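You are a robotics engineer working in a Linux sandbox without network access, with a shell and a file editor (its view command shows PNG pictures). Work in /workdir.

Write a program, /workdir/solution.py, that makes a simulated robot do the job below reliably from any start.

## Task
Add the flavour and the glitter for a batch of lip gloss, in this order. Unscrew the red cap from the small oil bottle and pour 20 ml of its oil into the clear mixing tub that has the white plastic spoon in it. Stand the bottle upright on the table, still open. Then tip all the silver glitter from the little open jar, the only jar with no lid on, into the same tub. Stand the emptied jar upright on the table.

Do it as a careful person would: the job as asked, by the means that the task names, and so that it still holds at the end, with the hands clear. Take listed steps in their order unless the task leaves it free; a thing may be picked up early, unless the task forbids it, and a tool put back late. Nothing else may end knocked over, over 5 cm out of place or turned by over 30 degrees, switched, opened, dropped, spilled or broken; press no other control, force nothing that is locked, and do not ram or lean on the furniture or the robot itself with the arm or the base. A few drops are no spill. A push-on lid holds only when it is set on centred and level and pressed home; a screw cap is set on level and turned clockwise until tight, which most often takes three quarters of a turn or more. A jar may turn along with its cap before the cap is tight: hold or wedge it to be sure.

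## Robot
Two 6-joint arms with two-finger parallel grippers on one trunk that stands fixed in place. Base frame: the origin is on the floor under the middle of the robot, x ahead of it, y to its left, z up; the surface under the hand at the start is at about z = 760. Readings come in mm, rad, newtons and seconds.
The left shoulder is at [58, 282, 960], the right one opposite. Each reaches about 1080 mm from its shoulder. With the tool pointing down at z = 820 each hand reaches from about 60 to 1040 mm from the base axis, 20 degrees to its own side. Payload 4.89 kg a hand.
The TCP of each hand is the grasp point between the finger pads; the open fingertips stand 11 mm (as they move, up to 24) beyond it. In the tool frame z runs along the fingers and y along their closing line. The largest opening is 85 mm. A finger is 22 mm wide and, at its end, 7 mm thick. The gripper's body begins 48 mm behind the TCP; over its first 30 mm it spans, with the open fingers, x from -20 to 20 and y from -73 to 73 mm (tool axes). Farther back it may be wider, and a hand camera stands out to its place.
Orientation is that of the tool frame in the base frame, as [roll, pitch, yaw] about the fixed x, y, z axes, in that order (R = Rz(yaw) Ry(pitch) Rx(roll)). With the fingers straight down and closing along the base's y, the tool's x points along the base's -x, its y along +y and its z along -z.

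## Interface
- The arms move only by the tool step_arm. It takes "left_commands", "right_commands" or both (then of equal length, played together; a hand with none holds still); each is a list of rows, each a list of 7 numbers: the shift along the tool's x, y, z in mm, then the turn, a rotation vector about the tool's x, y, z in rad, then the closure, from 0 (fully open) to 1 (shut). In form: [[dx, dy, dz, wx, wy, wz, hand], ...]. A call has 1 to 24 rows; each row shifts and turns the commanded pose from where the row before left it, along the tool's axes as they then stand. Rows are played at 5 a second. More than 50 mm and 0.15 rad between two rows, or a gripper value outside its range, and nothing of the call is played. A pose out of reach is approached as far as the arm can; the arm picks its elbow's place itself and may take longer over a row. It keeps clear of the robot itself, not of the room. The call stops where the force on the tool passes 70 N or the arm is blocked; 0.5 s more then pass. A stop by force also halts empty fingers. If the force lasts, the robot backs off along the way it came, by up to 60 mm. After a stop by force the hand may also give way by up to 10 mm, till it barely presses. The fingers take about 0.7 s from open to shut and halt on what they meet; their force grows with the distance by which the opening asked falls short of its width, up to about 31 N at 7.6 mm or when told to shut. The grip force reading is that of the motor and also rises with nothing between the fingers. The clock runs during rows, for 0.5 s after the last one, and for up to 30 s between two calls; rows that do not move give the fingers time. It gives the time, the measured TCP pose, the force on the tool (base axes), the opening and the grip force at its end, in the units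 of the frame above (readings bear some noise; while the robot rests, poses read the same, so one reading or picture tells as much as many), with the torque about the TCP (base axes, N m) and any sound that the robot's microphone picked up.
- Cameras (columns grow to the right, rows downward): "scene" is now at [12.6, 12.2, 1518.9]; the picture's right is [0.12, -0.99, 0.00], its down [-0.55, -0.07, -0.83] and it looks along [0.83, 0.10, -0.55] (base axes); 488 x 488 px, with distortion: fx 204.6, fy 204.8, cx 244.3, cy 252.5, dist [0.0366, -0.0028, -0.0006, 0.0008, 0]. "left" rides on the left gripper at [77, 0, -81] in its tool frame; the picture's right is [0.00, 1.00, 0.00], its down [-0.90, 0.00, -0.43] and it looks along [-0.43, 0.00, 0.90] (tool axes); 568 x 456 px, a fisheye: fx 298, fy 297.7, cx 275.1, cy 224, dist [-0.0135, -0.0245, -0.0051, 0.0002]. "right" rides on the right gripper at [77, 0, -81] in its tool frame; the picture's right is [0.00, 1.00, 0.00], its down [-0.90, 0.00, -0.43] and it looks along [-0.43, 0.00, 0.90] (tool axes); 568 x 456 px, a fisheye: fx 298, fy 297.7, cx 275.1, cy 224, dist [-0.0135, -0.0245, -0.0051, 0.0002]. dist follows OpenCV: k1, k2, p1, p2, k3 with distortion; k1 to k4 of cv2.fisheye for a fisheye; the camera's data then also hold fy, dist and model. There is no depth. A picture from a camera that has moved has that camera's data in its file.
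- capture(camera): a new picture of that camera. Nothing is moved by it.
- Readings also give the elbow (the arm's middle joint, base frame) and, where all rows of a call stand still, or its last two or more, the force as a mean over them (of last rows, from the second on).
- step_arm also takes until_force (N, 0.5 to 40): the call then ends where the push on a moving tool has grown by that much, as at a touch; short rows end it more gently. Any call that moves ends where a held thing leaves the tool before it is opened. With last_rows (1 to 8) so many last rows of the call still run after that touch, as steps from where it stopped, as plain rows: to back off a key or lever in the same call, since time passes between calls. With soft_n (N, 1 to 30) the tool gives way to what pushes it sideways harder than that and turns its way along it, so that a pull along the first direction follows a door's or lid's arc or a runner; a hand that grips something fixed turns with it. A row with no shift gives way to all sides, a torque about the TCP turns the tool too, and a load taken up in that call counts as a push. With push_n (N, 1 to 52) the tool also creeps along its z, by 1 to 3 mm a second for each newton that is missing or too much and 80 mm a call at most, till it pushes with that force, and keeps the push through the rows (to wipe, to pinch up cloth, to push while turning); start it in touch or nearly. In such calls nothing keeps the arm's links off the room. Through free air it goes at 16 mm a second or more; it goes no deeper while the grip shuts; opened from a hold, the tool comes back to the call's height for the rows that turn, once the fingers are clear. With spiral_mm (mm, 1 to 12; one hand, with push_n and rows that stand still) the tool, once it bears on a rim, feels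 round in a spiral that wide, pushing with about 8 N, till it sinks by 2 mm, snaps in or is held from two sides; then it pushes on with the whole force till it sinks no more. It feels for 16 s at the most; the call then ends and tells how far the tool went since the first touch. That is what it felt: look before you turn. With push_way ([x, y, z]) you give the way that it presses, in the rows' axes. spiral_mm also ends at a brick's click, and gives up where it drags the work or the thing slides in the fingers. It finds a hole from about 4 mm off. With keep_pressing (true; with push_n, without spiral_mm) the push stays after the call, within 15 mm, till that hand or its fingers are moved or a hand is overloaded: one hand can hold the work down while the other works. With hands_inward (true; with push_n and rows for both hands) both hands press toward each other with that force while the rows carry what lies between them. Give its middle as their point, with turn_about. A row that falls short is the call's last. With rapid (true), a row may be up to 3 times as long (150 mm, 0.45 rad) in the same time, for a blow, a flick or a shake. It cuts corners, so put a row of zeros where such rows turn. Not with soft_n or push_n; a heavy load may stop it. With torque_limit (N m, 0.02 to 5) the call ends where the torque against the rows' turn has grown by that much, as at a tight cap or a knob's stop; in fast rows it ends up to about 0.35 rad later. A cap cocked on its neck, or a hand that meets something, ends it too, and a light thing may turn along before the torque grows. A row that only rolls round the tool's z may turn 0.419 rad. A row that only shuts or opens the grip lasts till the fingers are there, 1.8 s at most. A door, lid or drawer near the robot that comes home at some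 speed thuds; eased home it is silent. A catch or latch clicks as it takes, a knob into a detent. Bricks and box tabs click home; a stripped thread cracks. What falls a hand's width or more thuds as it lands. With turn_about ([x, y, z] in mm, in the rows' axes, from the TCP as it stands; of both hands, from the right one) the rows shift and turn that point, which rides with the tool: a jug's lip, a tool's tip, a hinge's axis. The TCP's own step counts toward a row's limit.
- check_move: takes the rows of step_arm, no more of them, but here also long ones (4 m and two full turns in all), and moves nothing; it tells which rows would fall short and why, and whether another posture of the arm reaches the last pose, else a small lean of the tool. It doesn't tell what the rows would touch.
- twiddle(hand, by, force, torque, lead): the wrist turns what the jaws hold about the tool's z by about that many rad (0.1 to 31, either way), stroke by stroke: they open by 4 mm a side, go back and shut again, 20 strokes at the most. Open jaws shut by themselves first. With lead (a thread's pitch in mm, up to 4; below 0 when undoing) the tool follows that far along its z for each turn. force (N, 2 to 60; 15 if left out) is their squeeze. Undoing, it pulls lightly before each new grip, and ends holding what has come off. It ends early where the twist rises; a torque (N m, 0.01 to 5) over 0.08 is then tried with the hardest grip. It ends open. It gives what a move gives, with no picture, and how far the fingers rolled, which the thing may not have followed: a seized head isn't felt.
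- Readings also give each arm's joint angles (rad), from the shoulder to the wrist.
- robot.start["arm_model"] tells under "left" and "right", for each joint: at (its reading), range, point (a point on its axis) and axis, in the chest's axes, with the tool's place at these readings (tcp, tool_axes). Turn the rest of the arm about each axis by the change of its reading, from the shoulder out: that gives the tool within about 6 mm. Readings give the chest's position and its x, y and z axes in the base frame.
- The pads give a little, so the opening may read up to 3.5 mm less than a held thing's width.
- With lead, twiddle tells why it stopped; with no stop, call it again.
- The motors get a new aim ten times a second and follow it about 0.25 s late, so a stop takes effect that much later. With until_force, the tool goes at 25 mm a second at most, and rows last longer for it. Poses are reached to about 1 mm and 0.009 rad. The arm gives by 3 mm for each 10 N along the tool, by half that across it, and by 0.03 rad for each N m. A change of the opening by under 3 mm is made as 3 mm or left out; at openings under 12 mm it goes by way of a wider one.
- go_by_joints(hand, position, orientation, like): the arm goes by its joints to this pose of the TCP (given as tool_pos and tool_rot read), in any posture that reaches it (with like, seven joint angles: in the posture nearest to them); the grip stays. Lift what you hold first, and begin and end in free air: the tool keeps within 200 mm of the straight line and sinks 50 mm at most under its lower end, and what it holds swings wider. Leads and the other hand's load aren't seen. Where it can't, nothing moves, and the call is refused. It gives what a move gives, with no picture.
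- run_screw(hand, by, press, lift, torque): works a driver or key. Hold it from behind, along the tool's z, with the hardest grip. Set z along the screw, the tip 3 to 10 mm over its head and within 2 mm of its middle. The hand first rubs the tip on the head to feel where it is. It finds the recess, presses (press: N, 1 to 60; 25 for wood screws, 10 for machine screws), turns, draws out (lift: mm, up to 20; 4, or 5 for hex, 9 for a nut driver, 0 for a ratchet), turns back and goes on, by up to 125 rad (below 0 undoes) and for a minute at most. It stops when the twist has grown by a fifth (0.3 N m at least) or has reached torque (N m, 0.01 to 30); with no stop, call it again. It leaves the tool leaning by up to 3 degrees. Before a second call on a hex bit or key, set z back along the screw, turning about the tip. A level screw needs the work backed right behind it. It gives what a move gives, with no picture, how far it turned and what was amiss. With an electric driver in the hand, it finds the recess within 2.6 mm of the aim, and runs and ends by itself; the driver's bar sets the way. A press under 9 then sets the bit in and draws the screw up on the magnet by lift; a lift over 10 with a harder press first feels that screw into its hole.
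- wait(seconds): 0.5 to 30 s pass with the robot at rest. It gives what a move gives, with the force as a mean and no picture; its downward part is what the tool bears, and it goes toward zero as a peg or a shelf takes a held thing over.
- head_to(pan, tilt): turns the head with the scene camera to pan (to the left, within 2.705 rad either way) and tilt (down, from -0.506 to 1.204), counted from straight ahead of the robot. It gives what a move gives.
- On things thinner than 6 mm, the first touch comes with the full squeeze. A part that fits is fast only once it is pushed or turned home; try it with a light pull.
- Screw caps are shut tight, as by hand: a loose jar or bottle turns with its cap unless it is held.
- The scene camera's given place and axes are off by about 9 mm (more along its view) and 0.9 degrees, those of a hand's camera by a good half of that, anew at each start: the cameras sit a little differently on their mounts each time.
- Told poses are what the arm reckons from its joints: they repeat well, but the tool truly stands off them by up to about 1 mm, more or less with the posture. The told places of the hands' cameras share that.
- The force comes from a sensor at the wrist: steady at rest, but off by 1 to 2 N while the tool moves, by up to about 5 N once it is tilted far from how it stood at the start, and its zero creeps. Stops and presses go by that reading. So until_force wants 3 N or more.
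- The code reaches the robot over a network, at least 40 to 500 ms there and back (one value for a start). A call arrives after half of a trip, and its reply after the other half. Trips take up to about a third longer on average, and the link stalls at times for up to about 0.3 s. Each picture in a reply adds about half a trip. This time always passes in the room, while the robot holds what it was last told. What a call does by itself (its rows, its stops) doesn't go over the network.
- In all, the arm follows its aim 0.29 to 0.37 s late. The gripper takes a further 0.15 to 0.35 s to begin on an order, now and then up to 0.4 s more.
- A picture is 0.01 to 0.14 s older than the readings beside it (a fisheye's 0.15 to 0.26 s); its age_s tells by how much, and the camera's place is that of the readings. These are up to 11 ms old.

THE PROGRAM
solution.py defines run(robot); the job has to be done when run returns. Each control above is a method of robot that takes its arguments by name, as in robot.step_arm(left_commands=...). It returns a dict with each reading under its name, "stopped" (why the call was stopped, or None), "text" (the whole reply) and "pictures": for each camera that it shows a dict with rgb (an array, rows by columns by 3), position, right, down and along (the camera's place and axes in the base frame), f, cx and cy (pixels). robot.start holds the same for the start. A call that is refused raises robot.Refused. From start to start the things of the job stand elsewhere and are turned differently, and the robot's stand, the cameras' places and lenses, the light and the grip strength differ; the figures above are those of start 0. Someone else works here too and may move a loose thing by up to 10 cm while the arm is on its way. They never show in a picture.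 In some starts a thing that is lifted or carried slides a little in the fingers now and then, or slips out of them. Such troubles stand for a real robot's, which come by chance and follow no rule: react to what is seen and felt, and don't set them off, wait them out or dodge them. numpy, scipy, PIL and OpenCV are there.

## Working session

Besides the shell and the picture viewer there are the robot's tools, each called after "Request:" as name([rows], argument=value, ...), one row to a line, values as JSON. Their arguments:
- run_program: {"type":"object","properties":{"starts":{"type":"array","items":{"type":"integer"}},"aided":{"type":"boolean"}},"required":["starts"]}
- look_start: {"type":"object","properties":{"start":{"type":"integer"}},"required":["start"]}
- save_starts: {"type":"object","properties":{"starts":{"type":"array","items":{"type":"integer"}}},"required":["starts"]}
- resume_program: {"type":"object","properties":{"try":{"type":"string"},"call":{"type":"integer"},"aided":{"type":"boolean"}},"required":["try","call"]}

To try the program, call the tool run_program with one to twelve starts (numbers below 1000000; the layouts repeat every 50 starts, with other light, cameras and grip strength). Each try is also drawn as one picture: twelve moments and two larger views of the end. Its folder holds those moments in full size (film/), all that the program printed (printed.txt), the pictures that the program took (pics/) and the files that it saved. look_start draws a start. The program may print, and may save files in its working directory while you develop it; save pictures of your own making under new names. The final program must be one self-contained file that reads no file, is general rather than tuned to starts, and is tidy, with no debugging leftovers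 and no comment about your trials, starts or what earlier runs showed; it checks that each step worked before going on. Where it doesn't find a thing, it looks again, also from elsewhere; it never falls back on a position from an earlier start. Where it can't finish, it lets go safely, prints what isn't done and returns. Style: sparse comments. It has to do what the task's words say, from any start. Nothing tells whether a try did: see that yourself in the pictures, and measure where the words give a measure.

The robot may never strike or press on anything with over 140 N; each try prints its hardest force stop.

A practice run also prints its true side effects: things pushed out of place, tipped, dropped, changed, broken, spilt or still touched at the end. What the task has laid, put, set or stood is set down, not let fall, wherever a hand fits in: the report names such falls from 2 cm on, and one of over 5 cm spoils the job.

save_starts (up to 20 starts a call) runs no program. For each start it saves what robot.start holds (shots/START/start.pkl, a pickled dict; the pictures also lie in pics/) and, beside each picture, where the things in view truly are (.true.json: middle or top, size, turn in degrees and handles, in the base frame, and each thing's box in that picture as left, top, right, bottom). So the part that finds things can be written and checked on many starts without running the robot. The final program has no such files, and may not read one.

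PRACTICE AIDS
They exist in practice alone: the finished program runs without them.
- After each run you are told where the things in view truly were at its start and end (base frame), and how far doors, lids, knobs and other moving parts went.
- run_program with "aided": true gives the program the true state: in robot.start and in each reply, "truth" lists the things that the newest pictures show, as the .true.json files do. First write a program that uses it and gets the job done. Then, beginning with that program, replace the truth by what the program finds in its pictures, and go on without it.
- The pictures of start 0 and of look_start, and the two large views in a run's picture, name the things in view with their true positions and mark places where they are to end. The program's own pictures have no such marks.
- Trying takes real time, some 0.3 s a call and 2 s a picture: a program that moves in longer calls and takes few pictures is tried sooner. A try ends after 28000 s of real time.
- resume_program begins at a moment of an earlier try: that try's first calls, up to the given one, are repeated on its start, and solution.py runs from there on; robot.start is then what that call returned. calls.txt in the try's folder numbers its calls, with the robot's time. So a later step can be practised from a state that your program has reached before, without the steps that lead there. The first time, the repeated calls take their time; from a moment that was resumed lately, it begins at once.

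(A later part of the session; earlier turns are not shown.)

```bash
cd /workdir; cat src/c_job.py
```

```text
# ---------------------------------------------------------------- the job

OIL_GRAMS = 20 * 0.92
# The open bottle's weight once the oil has stopped running at a tilt.
WEIGHTS = (19.5, 22.0, 28.0, 32.0, 38.2, 41.6, 45.3, 54.0)
TILTS = (110.0, 102.0, 96.0, 93.0, 89.0, 87.0, 85.0, 80.0)
EMPTYING_TILT = 141.0
POUR_PITCH = 8.0
TUB_RADIUS = 82.0
WORK_PLACE = np.array([650.0, 220.0, TABLE])
HOLDING_AZIMUTH = -25.0
CAP_GRIP_AXES = frame(HOLDING_AZIMUTH + 180, 90)
TURNING_PITCH = 27.0
TOP_POSE = {"left": (np.array([620.0, 280.0, 1050.0]), frame(180 - HOLDING_AZIMUTH, 90)),
            "right": (np.array([620.0, -280.0, 1050.0]), CAP_GRIP_AXES)}
HOME = {"left": np.array([560.0, 430.0, 1050.0]), "right": np.array([560.0, -430.0, 1050.0])}


class Thing:
    """Something round that stands on its foot, or is held from the side."""

    def __init__(self, name, radius, height, grip_height, grip_short, slack, pitch):
        self.name, self.radius, self.height, self.width = name, radius, height, 2 * radius - 1.5
        self.grip_height, self.grip_short, self.slack, self.pitch = grip_height, grip_short, slack, pitch
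        self.foot, self.lost = None, False
        self.foot_in_hand = self.axis_in_hand = None

    def note_hold(self, hand, foot, axis):
        self.foot_in_hand = (foot - hand.position) @ hand.axes * [1, 0, 1]
        self.axis_in_hand = unit(axis @ hand.axes * [1, 0, 1])

    def held_pitch(self):
        return np.degrees(np.arctan2(-self.axis_in_hand[2], self.axis_in_hand[0]))

    def has_slid(self):
        short, _, below = frame(0, self.held_pitch()) @ self.foot_in_hand
        return abs(below + self.grip_height) > self.slack or abs(short - self.grip_short) > 11

    def sits_well(self):
        return abs(self.held_pitch() - self.pitch) < 7 and not self.has_slid()

    def held_at(self, hand):
        return hand.position + hand.axes @ self.foot_in_hand, hand.axes @ self.axis_in_hand

    def standing_pose(self, spot, azimuth):
        axes = frame(azimuth, self.held_pitch())
        return spot - axes @ self.foot_in_hand, axes


class Job:
    def __init__(self, robot):
        self.start = robot.start
        readings = dict(robot.start)
        self.left, self.right = Hand(robot, readings, "left"), Hand(robot, readings, "right")
        self.bottle = Thing("bottle", BOTTLE_RADIUS, BOTTLE_HEIGHT, grip_height=45, grip_short=0, slack=12, pitch=17)
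        self.jar = Thing("jar", JAR_RADIUS, JAR_HEIGHT, grip_height=22, grip_short=5, slack=7, pitch=27)
        self.capped, self.jar_tipped = True, False
        self.cap = self.tub = self.display = self.spots = None
        self.full_weight = self.weight = self.tilt = None

    # Finding things

    def look_at(self, hand, place, offset=0.0, distance=300.0, pitches=None):
        for pitch in pitches or ((50, 40, 30, 65) if hand.camera_above else (60, 50, 40, 75)):
            pose = aimed_at(place, distance, frame(hand.arm.azimuth_to(place) + offset, pitch, hand.camera_above))
            pose[0][2] = max(pose[0][2], TRAVEL_HEIGHT)
            if hand.arm.reaches([pose], hand.angles) and hand.can_go([pose]):
                hand.travel(*pose)
                break
        return hand.look()

    def search(self, hand, name, finder, near):
        """Looks at a place and around it, from changing sides, until the finder has a result."""
        for shift, offset in (((0, 0), 0), ((0, 0), 25), ((0, 0), -25), ((0, 170), 0), ((0, -170), 0),
                              ((-150, 0), 0), ((120, 0), 0)):
            found = finder(self.look_at(hand, near + [*shift, 0], offset))
            if found is not None:
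                return found
        raise Trouble(f"the {name} can't be found")

    def park(self, hand):
        hand.travel(HOME[hand.side], frame(0, 30) if hand.camera_above else frame(0, 70, False))

    def survey(self):
        views = [View(self.start["pictures"][hand.side], hand.mount) for hand in (self.left, self.right)]

        def noting(finder):
            return lambda view: views.append(view) or finder(view)

        self.display = self.search(self.left, "scale", noting(find_display), np.array([850.0, 380.0, TABLE]))
        self.tub = self.search(self.right, "mixing tub", noting(find_tub), np.array([900.0, 0.0, TABLE + 50]))
        jar = agreed(map(find_jar, views))
        self.jar.foot = self.search(self.right, "glitter jar", noting(lambda view: find_jar(view, least=0.7)),
                                    np.array([680.0, -80.0, TABLE]) if jar is None else jar)[0]
        self.park(self.right)
        self.spots = bare_spots(views)
        cap = agreed(map(find_cap, views))
        if cap is None:
            cap = self.search(self.left, "oil bottle", find_cap, WORK_PLACE)[0]
        self.calibrate(self.left, cap)
        self.left.swing_over(True, (at_height(self.left.position, TABLE + 270), self.left.axes))

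    def sight_cap(self, hand, guess):
        """Pictures of the cap with the camera all round it and then near; fewer where it gets lost."""
        top, sightings = at_height(guess, TABLE + CAP_TOP), []
        hand.travel(*aimed_at(top, 130, rolled(frame(hand.arm.azimuth_to(top), 70, False), -1.3)))
        for step in range(4):
            if step in (1, 2):
                hand.roll(1.3)
            elif step == 3:
                hand.move(*aimed_at(top, 45, hand.axes))
            view = hand.look()
            found = find_cap(view, top)
            if found is None or level_distance(found[0], top) > 40:
                break
            top = view.to_level(found[0], TABLE + CAP_TOP)
            sightings.append((view.picture, (found[0] - view.position) @ view.axes))
        return sightings

    def calibrate(self, hand, guess):
        """Finds out how the hand's camera sits from views of the red cap, and where the bottle stands."""
        for _ in range(4):
            sightings = self.sight_cap(hand, guess)
            if len(sightings) == 4:
                mount, top, miss = solve_mount(sightings)
                if miss < 3:
                    hand.mount, self.bottle.foot = mount, at_height(top, TABLE)
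                    return
            guess = self.search(hand, "oil bottle", find_cap, at_height(guess, TABLE))[0]
        raise Trouble("the red cap can't be seen clearly")

    def locate(self, thing, view):
        """Where the thing stands, near where it was last; None if the picture doesn't show it there."""
        if thing is self.jar:
            found = (find_jar(view, around(thing.foot, 150), least=0.62, full=False)
                     or find_jar(view, around(thing.foot, 40), full=False))
            return found and found[0]
        if self.capped:
            top, height = (find_cap(view, thing.foot) or [None])[0], CAP_TOP
        else:
            top, height = find_collar(view, thing.foot), COLLAR_TOP
        return None if top is None else at_height(view.to_level(top, thing.foot[2] + height), thing.foot[2])

    def scale_middle(self):
        middle, azimuth = self.display
        return middle + DISPLAY_TO_MIDDLE * heading(azimuth)

    def obstacles(self, but=None):
        found = [(at_height(self.tub, TABLE + SPOON_TOP), TUB_RADIUS + 12), (self.scale_middle(), 135.0)]
        found += [(thing.foot + (thing.height + 3) * UP, thing.radius) for thing in (self.bottle, self.jar)
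                  if thing is not but and thing not in (self.left.held, self.right.held)]
        return found + ([] if self.cap is None else [(self.cap, CAP_RADIUS)])

    def spots_near(self, place):
        return self.spots[np.argsort(np.linalg.norm(self.spots - place, axis=1))]

    def roomy_place(self, near):
        return self.spots_near(near)[:1500].mean(0)

    def free_spot(self, wish, fits, but=None):
        """The bare place nearest to the wish that leaves room to work and passes the test."""
        spots = self.spots_near(wish)
        for room in (120.0, 60.0):
            free = np.all([np.linalg.norm(spots[:, :2] - top[:2], axis=1) > min(radius, 90) + room
                           for top, radius in self.obstacles(but)], 0)
            for spot in spots[free][:1500:5]:
                if fits(spot):
                    return spot
        raise Trouble("there is no free place on the table")

    # Taking and standing things

    def grasp_poses(self, thing, foot, axes, axis=UP):
        grip = foot + thing.grip_height * axis - thing.grip_short * unit(axes[:, 2] - (axes[:, 2] @ axis) * axis)
        return [aimed_at(grip, back, axes) for back in (140, 95, 50, 25, 0)]

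    def grasp_gap(self, hand, thing, foot, axes, axis=UP):
        """The room that the open hand has on its way to the thing; very low where the arm can't go there."""
        poses = self.grasp_poses(thing, foot, axes, axis)
        gap = clearance(poses, hand_balls(85), self.obstacles(but=thing))
        posture = SIDE_POSTURE if hand.camera_above else TOP_POSTURE
        return gap if gap < -5 or hand.arm.reaches(poses[::4], posture) and hand.can_go(poses[::2]) else -1000.0

    def roomy_axes(self, hand, thing, foot, choices, axis=UP):
        """The first of the choices that leaves the hand room, or else the roomiest."""
        best, best_gap = None, -5.0
        for axes in choices:
            gap = self.grasp_gap(hand, thing, foot, axes, axis)
            if gap > 10:
                return axes
            if gap > best_gap:
                best, best_gap = axes, gap
        if best is None:
            raise Trouble(f"the hand has no way to the {thing.name}")
        return best

    def grasp_axes(self, hand, thing):
        choices = [frame(hand.arm.azimuth_to(thing.foot) + offset, thing.pitch + steeper)
                   for steeper in (0, 10, 20) for offset in (0, 15, -15, 30, -30, 45, -45)]
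        return self.roomy_axes(hand, thing, thing.foot, choices)

    def close_in(self, hand, thing, axes):
        """Goes up to the thing in stages, looking at each; backs out and gives False if it isn't where it was."""
        for stage, limit in ((0, 25), (2, 14), (4, 9)):
            pose = self.grasp_poses(thing, thing.foot, axes)[stage]
            if np.linalg.norm(pose[0] - hand.position) > 110 or stage == 0 and hand.position[2] > pose[0][2] + 30:
                hand.travel(*pose)
            else:
                hand.move(*pose, step=25)
            foot = self.locate(thing, hand.look())
            if foot is None or level_distance(foot, thing.foot) > limit:
                hand.move(self.grasp_poses(thing, thing.foot, axes)[0][0], step=25)
                if foot is None:
                    foot = self.search(hand, thing.name, lambda view: self.locate(thing, view), thing.foot)
                thing.foot = foot
                return False
            thing.foot = foot
        return True

    def grasp(self, hand, thing):
        if hand.width < 80:
            hand.grip(OPEN)
        for _ in range(5):
            axes = self.grasp_axes(hand, thing)
            if self.close_in(hand, thing, axes):
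                hand.grip(SHUT)
                if abs(hand.width - thing.width) < 4:
                    hand.held = thing
                    thing.note_hold(hand, thing.foot, UP)
                    return
                hand.grip(OPEN)
                hand.move(hand.position - 140 * axes[:, 2], step=25)
        raise Trouble(f"the {thing.name} can't be gripped")

    def take(self, hand, thing):
        """Picks the thing up from the side; where it sits badly in the fingers, stands it down and grips it anew."""
        if thing.lost and (self.jar_tipped if thing is self.jar else self.capped):
            self.recover(hand, thing)
        thing.lost = False
        for _ in range(6):
            if hand.held is None:
                self.grasp(hand, thing)
            at_its_place = np.linalg.norm(thing.held_at(hand)[0] - thing.foot) < 10
            if at_its_place:
                hand.move(hand.position + 30 * UP, step=8)
            self.check_hold(hand)
            if thing.sits_well():
                return
            if at_its_place and thing.has_slid():
                self.stand(hand, thing.foot, azimuth_of(hand.axes[:, 2]))
            else:
                self.stand(hand, *self.standing_place(hand))
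            self.release(hand)
        raise Trouble(f"the {thing.name} doesn't stay put in the fingers")

    def check_hold(self, hand):
        """Looks how the held thing sits in the fingers, as it may have slid; gives that picture."""
        thing, view = hand.held, hand.look()
        if thing is self.bottle and hand.width < thing.width - 5:  # caught by its neck
            thing.foot_in_hand = -COLLAR_TOP * thing.axis_in_hand
            return view
        foot, axis = thing.held_at(hand)
        if thing is self.jar:
            height, image, shape, slide, hinge = JAR_RING_TOP, view.darkness(), JAR_RING_SHAPE, 20, None
        else:
            height, shape = (CAP_TOP, CAP_SHAPE) if self.capped else (COLLAR_TOP, COLLAR_SHAPE)
            image, slide, hinge = view.redness(), 32, None if self.capped else hand.axes[:, 1]
        found = fit_held(view, image, foot + height * axis, shape, axis, hand.axes, slide, hinge)
        if found is not None:
            top, axis = found
            thing.note_hold(hand, top - height * axis, axis)
        return view

    def standing_place(self, hand):
        """A free spot in the front of the table for the held thing, and the azimuth to come from."""
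        thing = hand.held

        def fits(spot):
            return self.grasp_gap(hand, thing, spot, frame(hand.arm.azimuth_to(spot), thing.pitch)) > 10

        spot = self.free_spot(self.roomy_place(thing.foot) if thing is self.jar else WORK_PLACE + [0, 60, 0], fits)
        return spot, hand.arm.azimuth_to(spot)

    def touch_down(self, hand, level, lowest):
        """Lowers the hand until what it holds bears on something, which should be about when it is at the level."""
        for _ in range(2):
            if not hand.move(at_height(hand.position, lowest), step=2.5, until_force=3.5):
                raise Trouble("nothing is felt where the table should be")
            if hand.position[2] < level + 4:
                break

    def hover(self, hand, spot, azimuth):
        hand.travel(*hand.held.standing_pose(spot + 50 * UP, azimuth))
        return self.check_hold(hand)

    def stand(self, hand, spot, azimuth):
        thing = hand.held
        if level_distance(thing.held_at(hand)[0], spot) > 15:
            self.hover(hand, spot, azimuth)
        position, axes = thing.standing_pose(spot, azimuth)
        hand.move(at_height(position, min(position[2] + 25, hand.position[2])), axes, step=15)
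        self.touch_down(hand, position[2], spot[2] + thing.grip_height - 25)
        thing.foot = at_height(thing.held_at(hand)[0], spot[2])
        thing.note_hold(hand, thing.foot, UP)

    def release(self, hand):
        """Lets go, backs off and sees that the thing stands; gives that picture."""
        thing, hand.held = hand.held, None
        hand.grip(OPEN)
        hand.move(hand.position - 140 * hand.axes[:, 2], step=30)
        view = hand.look()
        foot = self.locate(thing, view)
        if foot is None:
            back = hand.position, hand.axes
            foot = self.search(hand, f"{thing.name}, upright,", lambda other: self.locate(thing, other), thing.foot)
            hand.travel(*back)
        thing.foot = foot
        return view

    # The capped bottle or the emptied jar after a fall

    def sight_fallen(self, hand, thing):
        views = []

        def from_above(found):
            return self.look_at(hand, found[0], 0, 60.0, (50, 40) if hand.camera_above else (90, 75))

        def jar_finder(view):
            views.append(view)
            found = find_fallen_jar(views[-3:], around(thing.foot, 50 * len(views)), 2.5) if len(views) > 2 else None
            return found and find_fallen_jar(views[-3:] + [from_above(found)], around(found[0], 25), 1.0)

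        def bottle_finder(view):
            found = find_fallen_bottle(view, around(thing.foot, 300))
            return found and find_fallen_bottle(from_above(found), around(found[0], 110))

        hand.move(at_height(hand.position, max(hand.position[2], TRAVEL_HEIGHT)))
        hand.grip(OPEN)
        return self.search(hand, f"fallen {thing.name}", jar_finder if thing is self.jar else bottle_finder, thing.foot)

    def hang_over(self, hand, place):
        hand.follow(hand.route(at_height(place, TRAVEL_HEIGHT), frame(hand.arm.azimuth_to(place), 90, False)), step=25)

    def turn_up(self, hand, thing, middle, mouth):
        """Gives the thing a quarter turn: from its mouth onto its side, or from its side onto its foot."""
        def sideways(place, pitch):
            inward = 1 if hand is self.right else -1
            return [frame(hand.arm.azimuth_to(place) + inward * offset, pitch) for offset in (75, 60, -70, 90, -55)]

        def fits(place):
            return any(self.grasp_gap(hand, thing, place, axes) > 10 for axes in sideways(place, turned_pitch))

        hand.swing_over(False, TOP_POSE[hand.side])
        self.hang_over(hand, middle)
        if mouth[2] == 0:
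            foot, axis = at_height(middle - thing.grip_height * mouth, TABLE + 26 - thing.grip_short), mouth
            choices = [frame(azimuth_of(mouth) + offset, TURNING_PITCH + 90) for offset in (0, 8, -8, 16, -16)]
            turned_pitch = TURNING_PITCH
        else:
            foot, axis, choices = thing.foot, UP, sideways(middle, TURNING_PITCH)
            turned_pitch = TURNING_PITCH + 90
        axes = self.roomy_axes(hand, thing, foot, choices, axis)
        spot = self.free_spot(self.roomy_place(middle) if thing is self.jar else WORK_PLACE, fits, but=thing)
        turned = self.roomy_axes(hand, thing, spot, sideways(spot, turned_pitch))
        poses = self.grasp_poses(thing, foot - 2 * axes[:, 2], axes, axis)
        hand.follow(hand.route(*poses[0]) + poses[1:], step=25)
        hand.grip(SHUT)
        if abs(hand.width - thing.width) < 4:
            level = TABLE + thing.grip_height + 5
            hand.move(at_height(hand.position, TRAVEL_HEIGHT), step=25)
            self.hang_over(hand, spot)
            hand.follow([(hand.position, turned), (at_height(spot, level + 23), turned)], step=25)
            self.touch_down(hand, level, level - 17)
            thing.foot = spot
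        hand.grip(OPEN)
        hand.move(at_height(hand.position, TRAVEL_HEIGHT), step=25)
        self.hang_over(hand, thing.foot)

    def recover(self, hand, thing):
        """Finds the thing where the hand has lost it, and sets it upright if need be."""
        thing.foot = at_height(hand.position, TABLE)
        self.park(self.left if hand is self.right else self.right)
        for _ in range(6):
            middle, mouth = self.sight_fallen(hand, thing)
            thing.foot = at_height(middle, TABLE)
            if mouth[2] > 0:
                hand.swing_over(True, TOP_POSE[hand.side])
                return
            self.turn_up(hand, thing, middle, mouth)
        raise Trouble(f"the {thing.name} can't be set upright")

    # The cap

    def hold_for_opening(self):
        left, right, bottle = self.left, self.right, self.bottle
        axes = frame(HOLDING_AZIMUTH, bottle.pitch)

        def fits(spot):
            return (self.grasp_gap(left, bottle, spot, axes) > 15
                    and right.arm.reaches([(spot + 180 * UP, CAP_GRIP_AXES)], TOP_POSTURE))

        self.take(left, bottle)
        self.stand(left, self.free_spot(WORK_PLACE, fits), HOLDING_AZIMUTH)
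        left.held = None
        left.grip(0.35)
        left.move(*self.grasp_poses(bottle, bottle.foot, axes)[-1], step=8)
        left.grip(SHUT)
        if abs(left.width - bottle.width) > 4:
            raise Slipped("the bottle isn't between the fingers")
        left.held = bottle

    def unscrew(self):
        right = self.right
        grip = self.bottle.foot + (CAP_TOP + 10.5) * UP
        loose, swing, rise = 0.55, 0.75, 0.7
        right.closure = loose
        right.follow([(grip + 40 * UP, CAP_GRIP_AXES), (grip + 30 * UP, rolled(CAP_GRIP_AXES, swing))])
        for stroke in range(12):
            right.move(grip + stroke * rise * UP, rolled(CAP_GRIP_AXES, swing), step=15)
            right.grip(SHUT)
            if abs(right.width - 2 * CAP_RADIUS) > 3.5:
                raise Trouble("the fingers missed the cap")
            right.roll(-2 * swing, rise, spin=0.26)
            if stroke >= 4 and not right.move(right.position + 14 * UP, step=2.5, until_force=6):
                return
            right.grip(loose)
            right.roll(2 * swing)
        raise Trouble("the cap doesn't come off")

    def lay_cap(self):
        left, right, axes = self.left, self.right, CAP_GRIP_AXES
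        holder = [(at_height(left.position - back * heading(HOLDING_AZIMUTH), TABLE + 200), 60.0)
                  for back in (0, 90, 180, 270)]

        def fits(spot):
            poses = [(spot + height * UP, axes) for height in (25, 140)]
            return (clearance(poses, hand_balls(45), self.obstacles() + holder) > 15
                    and right.arm.reaches(poses, right.angles))

        spot = self.free_spot(self.bottle.foot + 170 * heading(HOLDING_AZIMUTH - 70), fits)
        right.follow([(at_height(right.position, TABLE + 140), right.axes), (spot + 140 * UP, axes),
                      (spot + 33 * UP, axes)])
        if abs(right.width - 2 * CAP_RADIUS) > 3.5:
            raise Slipped("the cap is no longer between the fingers")
        self.touch_down(right, TABLE + 24, TABLE)
        self.cap = spot + 15 * UP
        right.grip(0.4)

    def uncap(self):
        right = self.right
        self.hold_for_opening()
        self.calibrate(right, self.bottle.foot)
        self.bottle.note_hold(self.left, self.bottle.foot, UP)
        for _ in range(3):
            try:
                self.unscrew()
                self.lay_cap()
                break
            except Slipped:
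                print("The cap slipped out of the fingers.")
                right.grip(0.4)
                right.move(at_height(right.position, TRAVEL_HEIGHT))
                if find_collar(self.left.look(), self.bottle.foot) is not None:
                    break
        else:
            raise Trouble("the cap keeps slipping")
        self.capped, right.closure = False, OPEN
        right.swing_over(True, TOP_POSE["right"])

    # Pouring

    def pour_poses(self, thing, azimuth, way, short, tilts):
        """Poses that roll the held thing to the tilts, its mouth over the tub and all else just clear of it."""
        axes, axis = frame(azimuth, POUR_PITCH), thing.axis_in_hand
        mouth = thing.foot_in_hand + thing.height * axis
        body = [[*(thing.foot_in_hand + along * axis), thing.radius + 3] for along in (12, thing.height / 2)]
        balls = np.vstack([hand_balls(thing.width), body])
        poses = []
        for tilt in np.radians(tilts):
            roll = np.arccos(np.clip((np.cos(tilt) - axis[2] * axes[2, 2]) / (axis[0] * axes[2, 0]), -1, 1))
            turned = rolled(axes, way * roll)
            position = self.tub - short * heading(azimuth) - turned @ mouth
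            centres = position + balls[:, :3] @ turned.T
            outside = np.maximum(np.linalg.norm((centres - self.tub)[:, :2], axis=1) - balls[:, 3] - TUB_RADIUS, 0)
            floor = np.maximum(TABLE + SPOON_TOP + 6 - outside, TABLE + 45)
            poses.append((position + np.max(floor + balls[:, 3] - centres[:, 2]) * UP, turned))
        return poses

    def plan_pour(self, hand, tilts):
        way = 1 if hand is self.left else -1
        for short in (10, 22, 32):
            for offset in (0, 10, -10, 20, -20):
                poses = self.pour_poses(hand.held, hand.arm.azimuth_to(self.tub) + offset, way, short, tilts)
                if hand.arm.reaches(poses[:-1:4] + poses[-1:], SIDE_POSTURE):
                    return poses
        raise Trouble("the tub is out of reach")

    def watch_tub(self, watcher):
        def finder(view):
            return find_tub(view, around(self.tub, 230))

        view = self.look_at(watcher, self.tub, 35 if watcher is self.right else -35, 250.0)
        found = finder(view)
        self.tub = self.search(watcher, "mixing tub", finder, self.tub) if found is None else found

    def come_over_tub(self, hand, thing, watcher, tilts):
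        """Brings the thing over the tub, not yet running, and gives the poses for the tilts."""
        for _ in range(6):
            self.take(hand, thing)
            self.watch_tub(watcher)
            position, axes = self.plan_pour(hand, tilts)[0]
            hand.travel(position + 35 * UP, axes)
            self.check_hold(hand)
            if thing.sits_well():
                poses = self.plan_pour(hand, tilts)
                hand.follow(poses[:4], step=20)
                found = find_tub(watcher.look(), around(self.tub, 230))
                if found is not None and level_distance(found, self.tub) < 20:
                    return poses
                hand.follow(poses[3::-1])
                self.park(hand)
            self.park(watcher)
        raise Trouble(f"the {thing.name} can't be brought safely over the tub")

    def weigh(self):
        left, bottle = self.left, self.bottle

        def display(view):
            return find_display(view, around(self.display[0], 170), 1.0)

        def reading(view):
            found = display(view)
            found = found and find_display(view, around(found[0], 70), 0.75)
            self.display = found or self.display
            grams = found and read_grams(view, *found)
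            return grams if grams and grams >= 15 else None

        self.take(left, bottle)
        middle, azimuth = self.display
        left.travel(at_height(middle, TRAVEL_HEIGHT) - 210 * heading(azimuth + 42), frame(azimuth - 5, bottle.pitch))
        self.display = display(left.look()) or self.search(left, "scale", display, middle)
        self.stand(left, self.scale_middle(), self.display[1] - 5)
        return reading(self.release(left)) or self.search(left, "scale's reading", reading, self.display[0])

    def pour_oil(self):
        left = self.left
        if self.full_weight is None:
            self.full_weight = self.weight = self.weigh()
        for _ in range(6):
            if self.weight is None:
                self.weight = self.weigh()
            poured = self.full_weight - self.weight
            if poured > OIL_GRAMS - 1:
                print(f"Oil poured: {poured} g by the scale, about {poured / OIL_GRAMS * 20:.0f} ml.")
                return
            begins, ends = np.interp([self.weight, self.full_weight - OIL_GRAMS], WEIGHTS, TILTS)
            tilt = ends if self.tilt is None else self.tilt + ends - begins
            tilts = np.r_[10, 25, 40, 50, np.arange(57, begins - 8, 7), np.arange(begins - 6, tilt, 1.5), tilt]
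            poses = self.come_over_tub(left, self.bottle, self.right, tilts)
            self.weight, self.tilt = None, tilt
            left.follow(poses[4:])
            left.move(*poses[-1])
            left.wait(7)
            left.follow(poses[-4:3:-3] + poses[3::-1])
        raise Trouble("the oil doesn't run as it should")

    def put_down(self, hand, thing):
        if hand.held is None:
            self.take(hand, thing)
        self.stand(hand, *self.standing_place(hand))
        self.release(hand)
        self.park(hand)

    def stand_bottle(self):
        self.park(self.right)
        self.put_down(self.left, self.bottle)

    def pour_glitter(self):
        right, jar = self.right, self.jar
        tilts = np.r_[20, 35, 50, 62, np.arange(70, 95, 7), np.arange(95, EMPTYING_TILT, 3), EMPTYING_TILT]
        for _ in range(3):
            if self.jar_tipped:
                self.take(right, jar)
            else:
                poses = self.come_over_tub(right, jar, self.left, tilts)
                right.follow(poses[4:])
                right.wait(2.5)
                self.jar_tipped = True
                right.follow(poses[-3:3:-2] + poses[3::-1])
            self.park(self.left)
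            view = self.hover(right, *self.standing_place(right))
            if glitter_share(view, *jar.held_at(right)) < 0.02:
                return
            self.jar_tipped = False
        raise Trouble("glitter is left in the jar")

    def stand_jar(self):
        self.put_down(self.right, self.jar)

    def let_go(self):
        """Stands down whatever is still held and takes the hands away."""
        for hand in (self.right, self.left):
            try:
                if hand.held is not None:
                    self.stand(hand, *self.standing_place(hand))
                    hand.held = None
                    hand.grip(OPEN)
                    hand.move(hand.position - 80 * hand.axes[:, 2], step=30)
                elif hand.closure != OPEN:
                    hand.grip(0.4)
                self.park(hand)
            except Trouble as trouble:
                print(f"While letting go: {trouble}.")


def run(robot):
    job = Job(robot)
    steps = [("find the things", job.survey), ("unscrew the cap", job.uncap), ("pour 20 ml of oil", job.pour_oil),
             ("stand the bottle on the table", job.stand_bottle), ("tip in the glitter", job.pour_glitter),
             ("stand the jar on the table", job.stand_jar)]
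    slips = 0
    while steps:
        try:
            steps[0][1]()
            steps.pop(0)
        except Exception as trouble:
            slips += 1
            if isinstance(trouble, Slipped) and slips <= 8:
                print(f"Trying again: {trouble}.")
                continue
            print(f"Stopped: {trouble}. Not done: {', '.join(name for name, _ in steps)}.")
            job.let_go()
            return
    print("Done.")
```

```bash
cd /workdir; cat src/b_move.py; cat src/z_dev.py; cat x_drop.py; cat dev.py ends.py
```

```text
# ---------------------------------------------------------------- moving

# Joint angles, without the fixed third one, with the hand's camera above and below the fingers.
SIDE_POSTURE = (0.0, 0.8, 1.5, 0.4, -1.2, 0.0)
TOP_POSTURE = (0.1, 0.4, 1.5, 1.9, 1.57, 0.0)
JOINTS = [0, 1, 3, 4, 5, 6]
OPEN, SHUT = 0.0, 1.0
TRAVEL_HEIGHT = TABLE + 170


class Trouble(Exception):
    """A step could not be done."""


class Slipped(Trouble):
    """The held thing has left the fingers, or nearly so."""


def frame(azimuth, pitch, camera_above=True):
    """Tool axes with the fingers pointing to the azimuth, by the pitch below level."""
    p = np.radians(pitch)
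    z = heading(azimuth) * np.cos(p) - UP * np.sin(p)
    x = (heading(azimuth) * np.sin(p) + UP * np.cos(p)) * (1 if camera_above else -1)
    return np.column_stack([x, np.cross(z, x), z])


def rolled(axes, angle):
    return axes @ turn([0, 0, angle])


def aimed_at(target, distance, axes):
    return target - distance * axes[:, 2], axes


def hand_balls(opening):
    """Balls that cover the hand: x, y, z in the tool frame, and radius."""
    finger, tip = opening / 2 + 4, 10 - opening / 8
    side = np.array([[0, finger, tip, 12], [0, (finger + 50) / 2, -28, 16], [0, 50, -62, 22],
                     [-38, 15, -101, 22], [82, 15, -101, 23]])
    middle = [[0, 0, -65, 24], [0, 0, -110, 39], [0, 0, -160, 42], [0, 0, -210, 45], [0, 0, -270, 62]]
    return np.vstack([side, side * [1, -1, 1, 1], middle])


def clearance(poses, balls, obstacles):
    """The least gap between the balls at these poses and upright cylinders (middle of the top, radius)."""
    centres = np.array([position + balls[:, :3] @ axes.T for position, axes in poses])
    gaps = [np.maximum(np.hypot(centres[..., 0] - top[0], centres[..., 1] - top[1]) - radius,
                       centres[..., 2] - top[2]) - balls[:, 3] for top, radius in obstacles]
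    return float(np.min(gaps))


class Arm:
    """The kinematics of one arm."""

    def __init__(self, model, chest):
        self.rest = np.array(model["at"])[JOINTS]
        self.limits = np.array(model["range"])[JOINTS] + [0.06, -0.06]
        self.points = np.array(model["point"])[JOINTS] + chest
        self.axes = unit(np.array(model["axis"])[JOINTS])
        self.tcp = np.array(model["tcp"]) + chest
        self.tool_axes = turn(rotvec_of(np.array(model["tool_axes"]).T))

    def azimuth_to(self, point):
        return azimuth_of(point - self.points[0])

    def forward(self, angles):
        rotation, shift, points, axes = np.eye(3), np.zeros(3), [], []
        for point, axis, change in zip(self.points, self.axes, angles - self.rest):
            points.append(rotation @ point + shift)
            axes.append(rotation @ axis)
            own = turn(axis * change)
            shift, rotation = shift + rotation @ (point - own @ point), rotation @ own
        return rotation @ self.tcp + shift, rotation @ self.tool_axes, np.array(points), np.array(axes)

    def solve(self, pose, angles):
        """Joint angles near the given ones that reach the pose well clear of limits and lock-ups, or None."""
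        angles = np.array(angles, float)
        for _ in range(30):
            position, tool_axes, points, axes = self.forward(angles)
            error = np.r_[(pose[0] - position) / 300, rotvec_of(pose[1] @ tool_axes.T)]
            if np.linalg.norm(error) < 2e-3:
                inside = np.all((self.limits[:, 0] < angles) & (angles < self.limits[:, 1]))
                return angles if inside and angles[2] > 0.3 and abs(np.sin(angles[4])) > 0.3 else None
            jacobian = np.r_[np.cross(axes, position - points).T / 300, axes.T]
            change = jacobian.T @ np.linalg.solve(jacobian @ jacobian.T + 1e-4 * np.eye(6), error)
            angles += change * min(1, 0.5 / np.abs(change).max())
        return None

    def reaches(self, poses, angles):
        """Whether the arm can pass through the poses in the posture of these angles."""
        bend = np.sign(angles[4])
        for pose in poses:
            angles = self.solve(pose, angles)
            if angles is None or np.sign(angles[4]) != bend:
                return False
        return True


class Hand:
    """One arm with its gripper and camera. The readings are shared with the other hand."""

    def __init__(self, robot, readings, side):
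        self.robot, self.readings, self.side = robot, readings, side
        self.arm = Arm(readings["arm_model"][side], np.array(readings["chest position"]))
        self.closure = OPEN
        self.mount = np.zeros(6)
        self.held = None

    @property
    def position(self):
        return np.array(self.readings[self.side + "_tool_pos"])

    @property
    def axes(self):
        return Rotation.from_euler("xyz", self.readings[self.side + "_tool_rot"]).as_matrix()

    @property
    def angles(self):
        return np.array(self.readings[self.side + "_joint angles"])[JOINTS]

    @property
    def camera_above(self):
        return np.sin(self.angles[4]) < 0

    @property
    def width(self):
        return self.readings[self.side + "_grip_width"]

    def call(self, name, **arguments):
        try:
            reply = getattr(self.robot, name)(**arguments)
        except self.robot.Refused as refusal:
            raise Trouble(f"the {self.side} arm refused a move: {refusal}") from None
        self.readings.update(reply)
        if self.held and self.width < 12:
            thing, self.held = self.held, None
            thing.lost = True
            raise Slipped(f"the {thing.name} slipped out of the fingers")
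        return reply

    def look(self):
        return View(self.robot.capture(camera=self.side)["pictures"][self.side], self.mount)

    def wait(self, seconds):
        self.call("wait", seconds=seconds)

    def commands(self, rows):
        return {self.side + "_commands": np.array(rows, float).tolist()}

    def play(self, rows, **options):
        """Plays rows; tells whether the touch asked for with until_force ended them."""
        for first in range(0, len(rows), 24):
            stopped = self.call("step_arm", **self.commands(rows[first:first + 24]), **options)["stopped"]
            if stopped and "left the tool" in stopped:
                self.wait(0.5)
                raise Slipped(f"the {self.side} hand's hold gave way")
            if stopped and "until_force" in options:
                return True
            if stopped:
                raise Trouble(f"the {self.side} arm was stopped: {stopped}")
        return False

    def follow(self, poses, step=45.0, spin=0.14, **options):
        position, axes, rows = self.position, self.axes, []
        for goal, goal_axes in poses:
            shift, rotvec = goal - position, rotvec_of(axes.T @ goal_axes)
            count = int(max(np.linalg.norm(shift) / step, np.linalg.norm(rotvec) / spin)) + 1
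            rows += [[*shift @ axes @ turn(rotvec * k / count) / count, *rotvec / count, self.closure]
                     for k in range(count)]
            position, axes = goal, goal_axes
        touched = self.play(rows, **options)
        if not touched and np.linalg.norm(self.position - position) > 15:
            raise Trouble(f"the {self.side} arm fell short of its goal")
        return touched

    def move(self, position, axes=None, **options):
        return self.follow([(position, self.axes if axes is None else axes)], **options)

    def route(self, position, axes):
        """Poses that lead up, over everything on the table, and down."""
        poses = [(position, axes)]
        if level_distance(position, self.position) > 15:
            if position[2] < TRAVEL_HEIGHT:
                poses.insert(0, (at_height(position, TRAVEL_HEIGHT), axes))
            if self.position[2] < TRAVEL_HEIGHT - 5:
                poses.insert(0, (at_height(self.position, TRAVEL_HEIGHT), self.axes))
        return poses

    def travel(self, position, axes):
        self.follow(self.route(position, axes), step=25 if self.held else 45)

    def can_go(self, poses):
        """Whether the arm can travel to the first pose and on through the others without meeting the robot."""
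        path = [(self.position, self.axes), *self.route(*poses[0]), *poses[1:]]
        rows = [[*(goal - position) @ axes, *rotvec_of(axes.T @ goal_axes), self.closure]
                for (position, axes), (goal, goal_axes) in zip(path, path[1:])]
        try:
            return "fall short" not in self.robot.check_move(**self.commands(rows))["text"]
        except self.robot.Refused:
            return False

    def roll(self, angle, rise=0.0, spin=0.4):
        """Rolls round the tool's z and draws back along it by the rise."""
        count = int(abs(angle) / spin) + 1
        self.play([[0, 0, -rise / count, 0, 0, angle / count, self.closure]] * count)

    def grip(self, closure):
        self.closure = closure
        self.play([[0, 0, 0, 0, 0, 0, closure]])

    def swing_over(self, camera_above, top_pose):
        """Swings the wrist over in free air, so that the camera is above the fingers, or below as in the top pose."""
        if self.camera_above == camera_above:
            return
        outward = 1 if self.side == "left" else -1
        for x, y, azimuth in ((560, 550, 20), (660, 430, 40), (660, 330, 20), (560, 330, 40)):
            side_pose = np.array([x, outward * y, 1020.0]), frame(-outward * azimuth, 25)
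            start, goal = (top_pose, side_pose) if camera_above else (side_pose, top_pose)
            self.travel(*start)
            like = np.insert(self.arm.solve(goal, SIDE_POSTURE if camera_above else TOP_POSTURE), 2, 0)
            with suppress(Trouble):
                self.call("go_by_joints", hand=self.side, position=goal[0].tolist(), like=like.tolist(),
                          orientation=Rotation.from_matrix(goal[1]).as_euler("xyz").tolist())
            if self.camera_above == camera_above:
                self.move(np.array([660, outward * 330, 1020.0]),
                          frame(-outward * 25, 25) if camera_above else top_pose[1])
                return
        raise Trouble(f"the {self.side} arm can't change its posture")


import pickle as _pk, traceback as _tb, time as _tm
_final_run = run
class _Spy:
    def __init__(s, robot):
        s._r, s.start, s.Refused, s._log, s._meta = robot, robot.start, robot.Refused, open('log.txt', 'w'), []
    def __getattr__(s, name):
        def f(**k):
            where = '>'.join(x.name for x in _tb.extract_stack()[:-1] if x.name not in ('run', 'call', 'play', 'follow', '<module>', '<lambda>', 'look'))
            where = where[max(where.find(x) for x in ('survey', 'uncap', 'pour_oil', 'stand_bottle', 'pour_glitter', 'stand_jar', 'let_go')):]
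            r = getattr(s._r, name)(**k)
            if name == 'capture':
                h = k['camera']; job = _JOB[0]; hand = getattr(job, h, None); p = r['pictures'][h]
                s._meta.append(dict(where=where, cam=h, pic={a: b for a, b in p.items() if a != 'rgb'}, truth=r.get('truth'), mount=hand and hand.mount.copy(), pos=hand and hand.position, axes=hand and hand.axes))
                _pk.dump(s._meta, open('meta.pkl', 'wb'))
                t = {x['name'][:4]: (x.get('centre'), x.get('tilt')) for x in r.get('truth') or [] if x['name'][:4] in ('cher', 'glit', 'mixi')}
                print(f"  PIC {len(s._meta)} {h} {where} {t}", file=s._log, flush=True)
            elif name != 'check_move':
                h = k.get('hand') or ('right' if 'right_commands' in k else 'left')
                extra = ''
                for hand in (_JOB[0].left, _JOB[0].right):
                    for x in (r.get('truth') or []) if hand.held else []:
                        if x['name'][:4] == {'bottle': 'cher', 'jar': 'glit'}[hand.held.name] and abs(x['centre'][1]) < 560:
                            ax = Rotation.from_euler('xyz', r[hand.side + '_tool_rot']).as_matrix()
                            extra += f" IN{((np.array(x['centre']) - r[hand.side + '_tool_pos']) @ ax).round().astype(int)}t{x['tilt']}"
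                print(f"{r['time']:.1f}{extra} {h[0]} {where} n{len(k.get(h + '_commands', []))} {r[h + '_tool_pos']} w{r[h + '_grip_width']} F{r[h + '_force']} {(r['stopped'] or '')[:110]}", file=s._log, flush=True)
            return r
        return f
_JOB = []
def _trace(owner, name):
    f = owner[name] if isinstance(owner, dict) else getattr(owner, name)
    def g(*a, **k):
        r = f(*a, **k); print('     =', name, r, file=_SPY[0]._log, flush=True); return r
    owner.__setitem__(name, g) if isinstance(owner, dict) else setattr(owner, name, g)
_SPY = []
def run(robot):
    np.set_printoptions(precision=3, suppress=True, linewidth=200)
    init = Job.__init__
    def spy_init(s, r): init(s, r); _JOB.append(s)
    Job.__init__ = spy_init
    _SPY.append(_Spy(robot))
    for n in ('find_cap', 'find_collar', 'find_jar', 'find_fallen_jar', 'find_fallen_bottle', 'fit_held', 'find_tub', 'find_display', 'read_grams', 'glitter_share', 'solve_mount'): _trace(globals(), n)
    _final_run(_SPY[0])
    j = _JOB[0]
    print('t', j.left.readings['time'], 'weights', j.full_weight, j.weight, 'tilt', j.tilt)

def _quick_uncap(self):
    self.park(self.left)
    self.calibrate(self.right, self.bottle.foot)
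    self.right.swing_over(True, RIGHT_TOP_POSE)
Job.uncap = _quick_uncap
Job.pour_oil = Job.stand_bottle = lambda self: None
_put = Job.put_down
def _drop(self, hand, jar):
    Job.put_down = _put
    _put(self, hand, jar)
    rng = np.random.default_rng(int(abs(self.start["left_tool_pos"][0] * 1000 + self.start["right_tool_pos"][1] * 10)))
    variant = rng.integers(2)
    spot = jar.foot + np.r_[rng.uniform(-50, 50, 2), 0]
    azimuth = hand.arm.azimuth_to(spot)
    d = rng.uniform(20, 325) if variant else 90
    print("fake:", "lying" if variant else "upside down", "d", d, "mouth", azimuth + d, "at", spot)
    hand.swing_over(False, RIGHT_TOP_POSE)
    self.hang_over(hand, jar.foot)
    axes = frame(hand.arm.azimuth_to(jar.foot) + 80, 27)
    poses = self.grasp_poses(jar, jar.foot - 2 * axes[:, 2], axes)
    hand.follow(hand.route(*poses[0]) + poses[1:], step=25)
    hand.grip(SHUT)
    hand.move(at_height(hand.position, TRAVEL_HEIGHT), step=25)
    self.hang_over(hand, spot)
    hand.move(hand.position, frame(azimuth + d, 117))
    hand.move(spot + 30 * UP, step=15)
    hand.grip(OPEN)
    hand.move(hand.position + [0, 0, 140])
    self.hang_over(hand, spot)
    if variant == 0:
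        ring, mouth = self.sight_fallen_jar(hand, spot)
        self.turn_jar(hand, ring - 11.4 * mouth, -mouth)
        spot = jar.foot
    hand.swing_over(True, RIGHT_TOP_POSE)
    hand.travel(spot + np.r_[rng.uniform(-40, 40, 2), 120], frame(azimuth, 27))
    hand.grip(SHUT)
    raise Slipped("fake")
Job.put_down = _drop
import pickle,glob,json,os,sys,time,numpy as np,cv2
from mont import mont
np.set_printoptions(precision=2,suppress=True,linewidth=200)
def load(run):
    """captures of a run: list of dicts with where,cam,pic,truth,mount,pos,axes"""
    if not run.startswith('runs'): run='runs/'+run
    meta=pickle.load(open(run+'/meta.pkl','rb'))
    fs=[f for f in sorted(glob.glob(run+'/pics/*.png')) if not os.path.basename(f).startswith('000_')]
    for m,f in zip(meta,fs):
        m['pic']['rgb']=cv2.imread(f)[...,::-1].copy(); m['file']=f
    return meta[:len(fs)]
def tru(m,name,near=None):
    for t in m['truth'] or []:
        if t['name']==name and (name!='glitter jar' or t['centre'][1]<500): return t
def startpic(run,h):
    p=json.load(open(f'runs/{run}/pics/000_{h}.json')); p['rgb']=cv2.imread(f'runs/{run}/pics/000_{h}.png')[...,::-1].copy(); return p
SRC=lambda *n: ''.join(open(f'src/{x}.py').read() for x in (n or ('a_see','b_move','c_job')))
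import sys, glob
from PIL import Image, ImageDraw
W,H=200,170
ds=sorted(glob.glob(f'runs/{sys.argv[1]}_start*'))
M=Image.new('RGB',(W*6,H*6))
for k,d in enumerate(ds):
    R=sorted(glob.glob(d+'/pics/*_right.png')); L=sorted(glob.glob(d+'/pics/*_left.png'))
    film=Image.open(d+'/film.png').convert('RGB')
    ims=[Image.open(L[-3]).crop((175,60,375,230)), Image.open(R[-1]).crop((205,120,345,239)), film.crop((711,690,861,818))]
    for r,im in enumerate(ims):
        M.paste(im.convert('RGB').resize((W,H),Image.LANCZOS),(k%6*W,(r+k//6*3)*H))
    ImageDraw.Draw(M).text((k%6*W+3,k//6*3*H+3),d.split('start')[1],fill='yellow')
M.save(f'pics/end{sys.argv[1]}.png')
```

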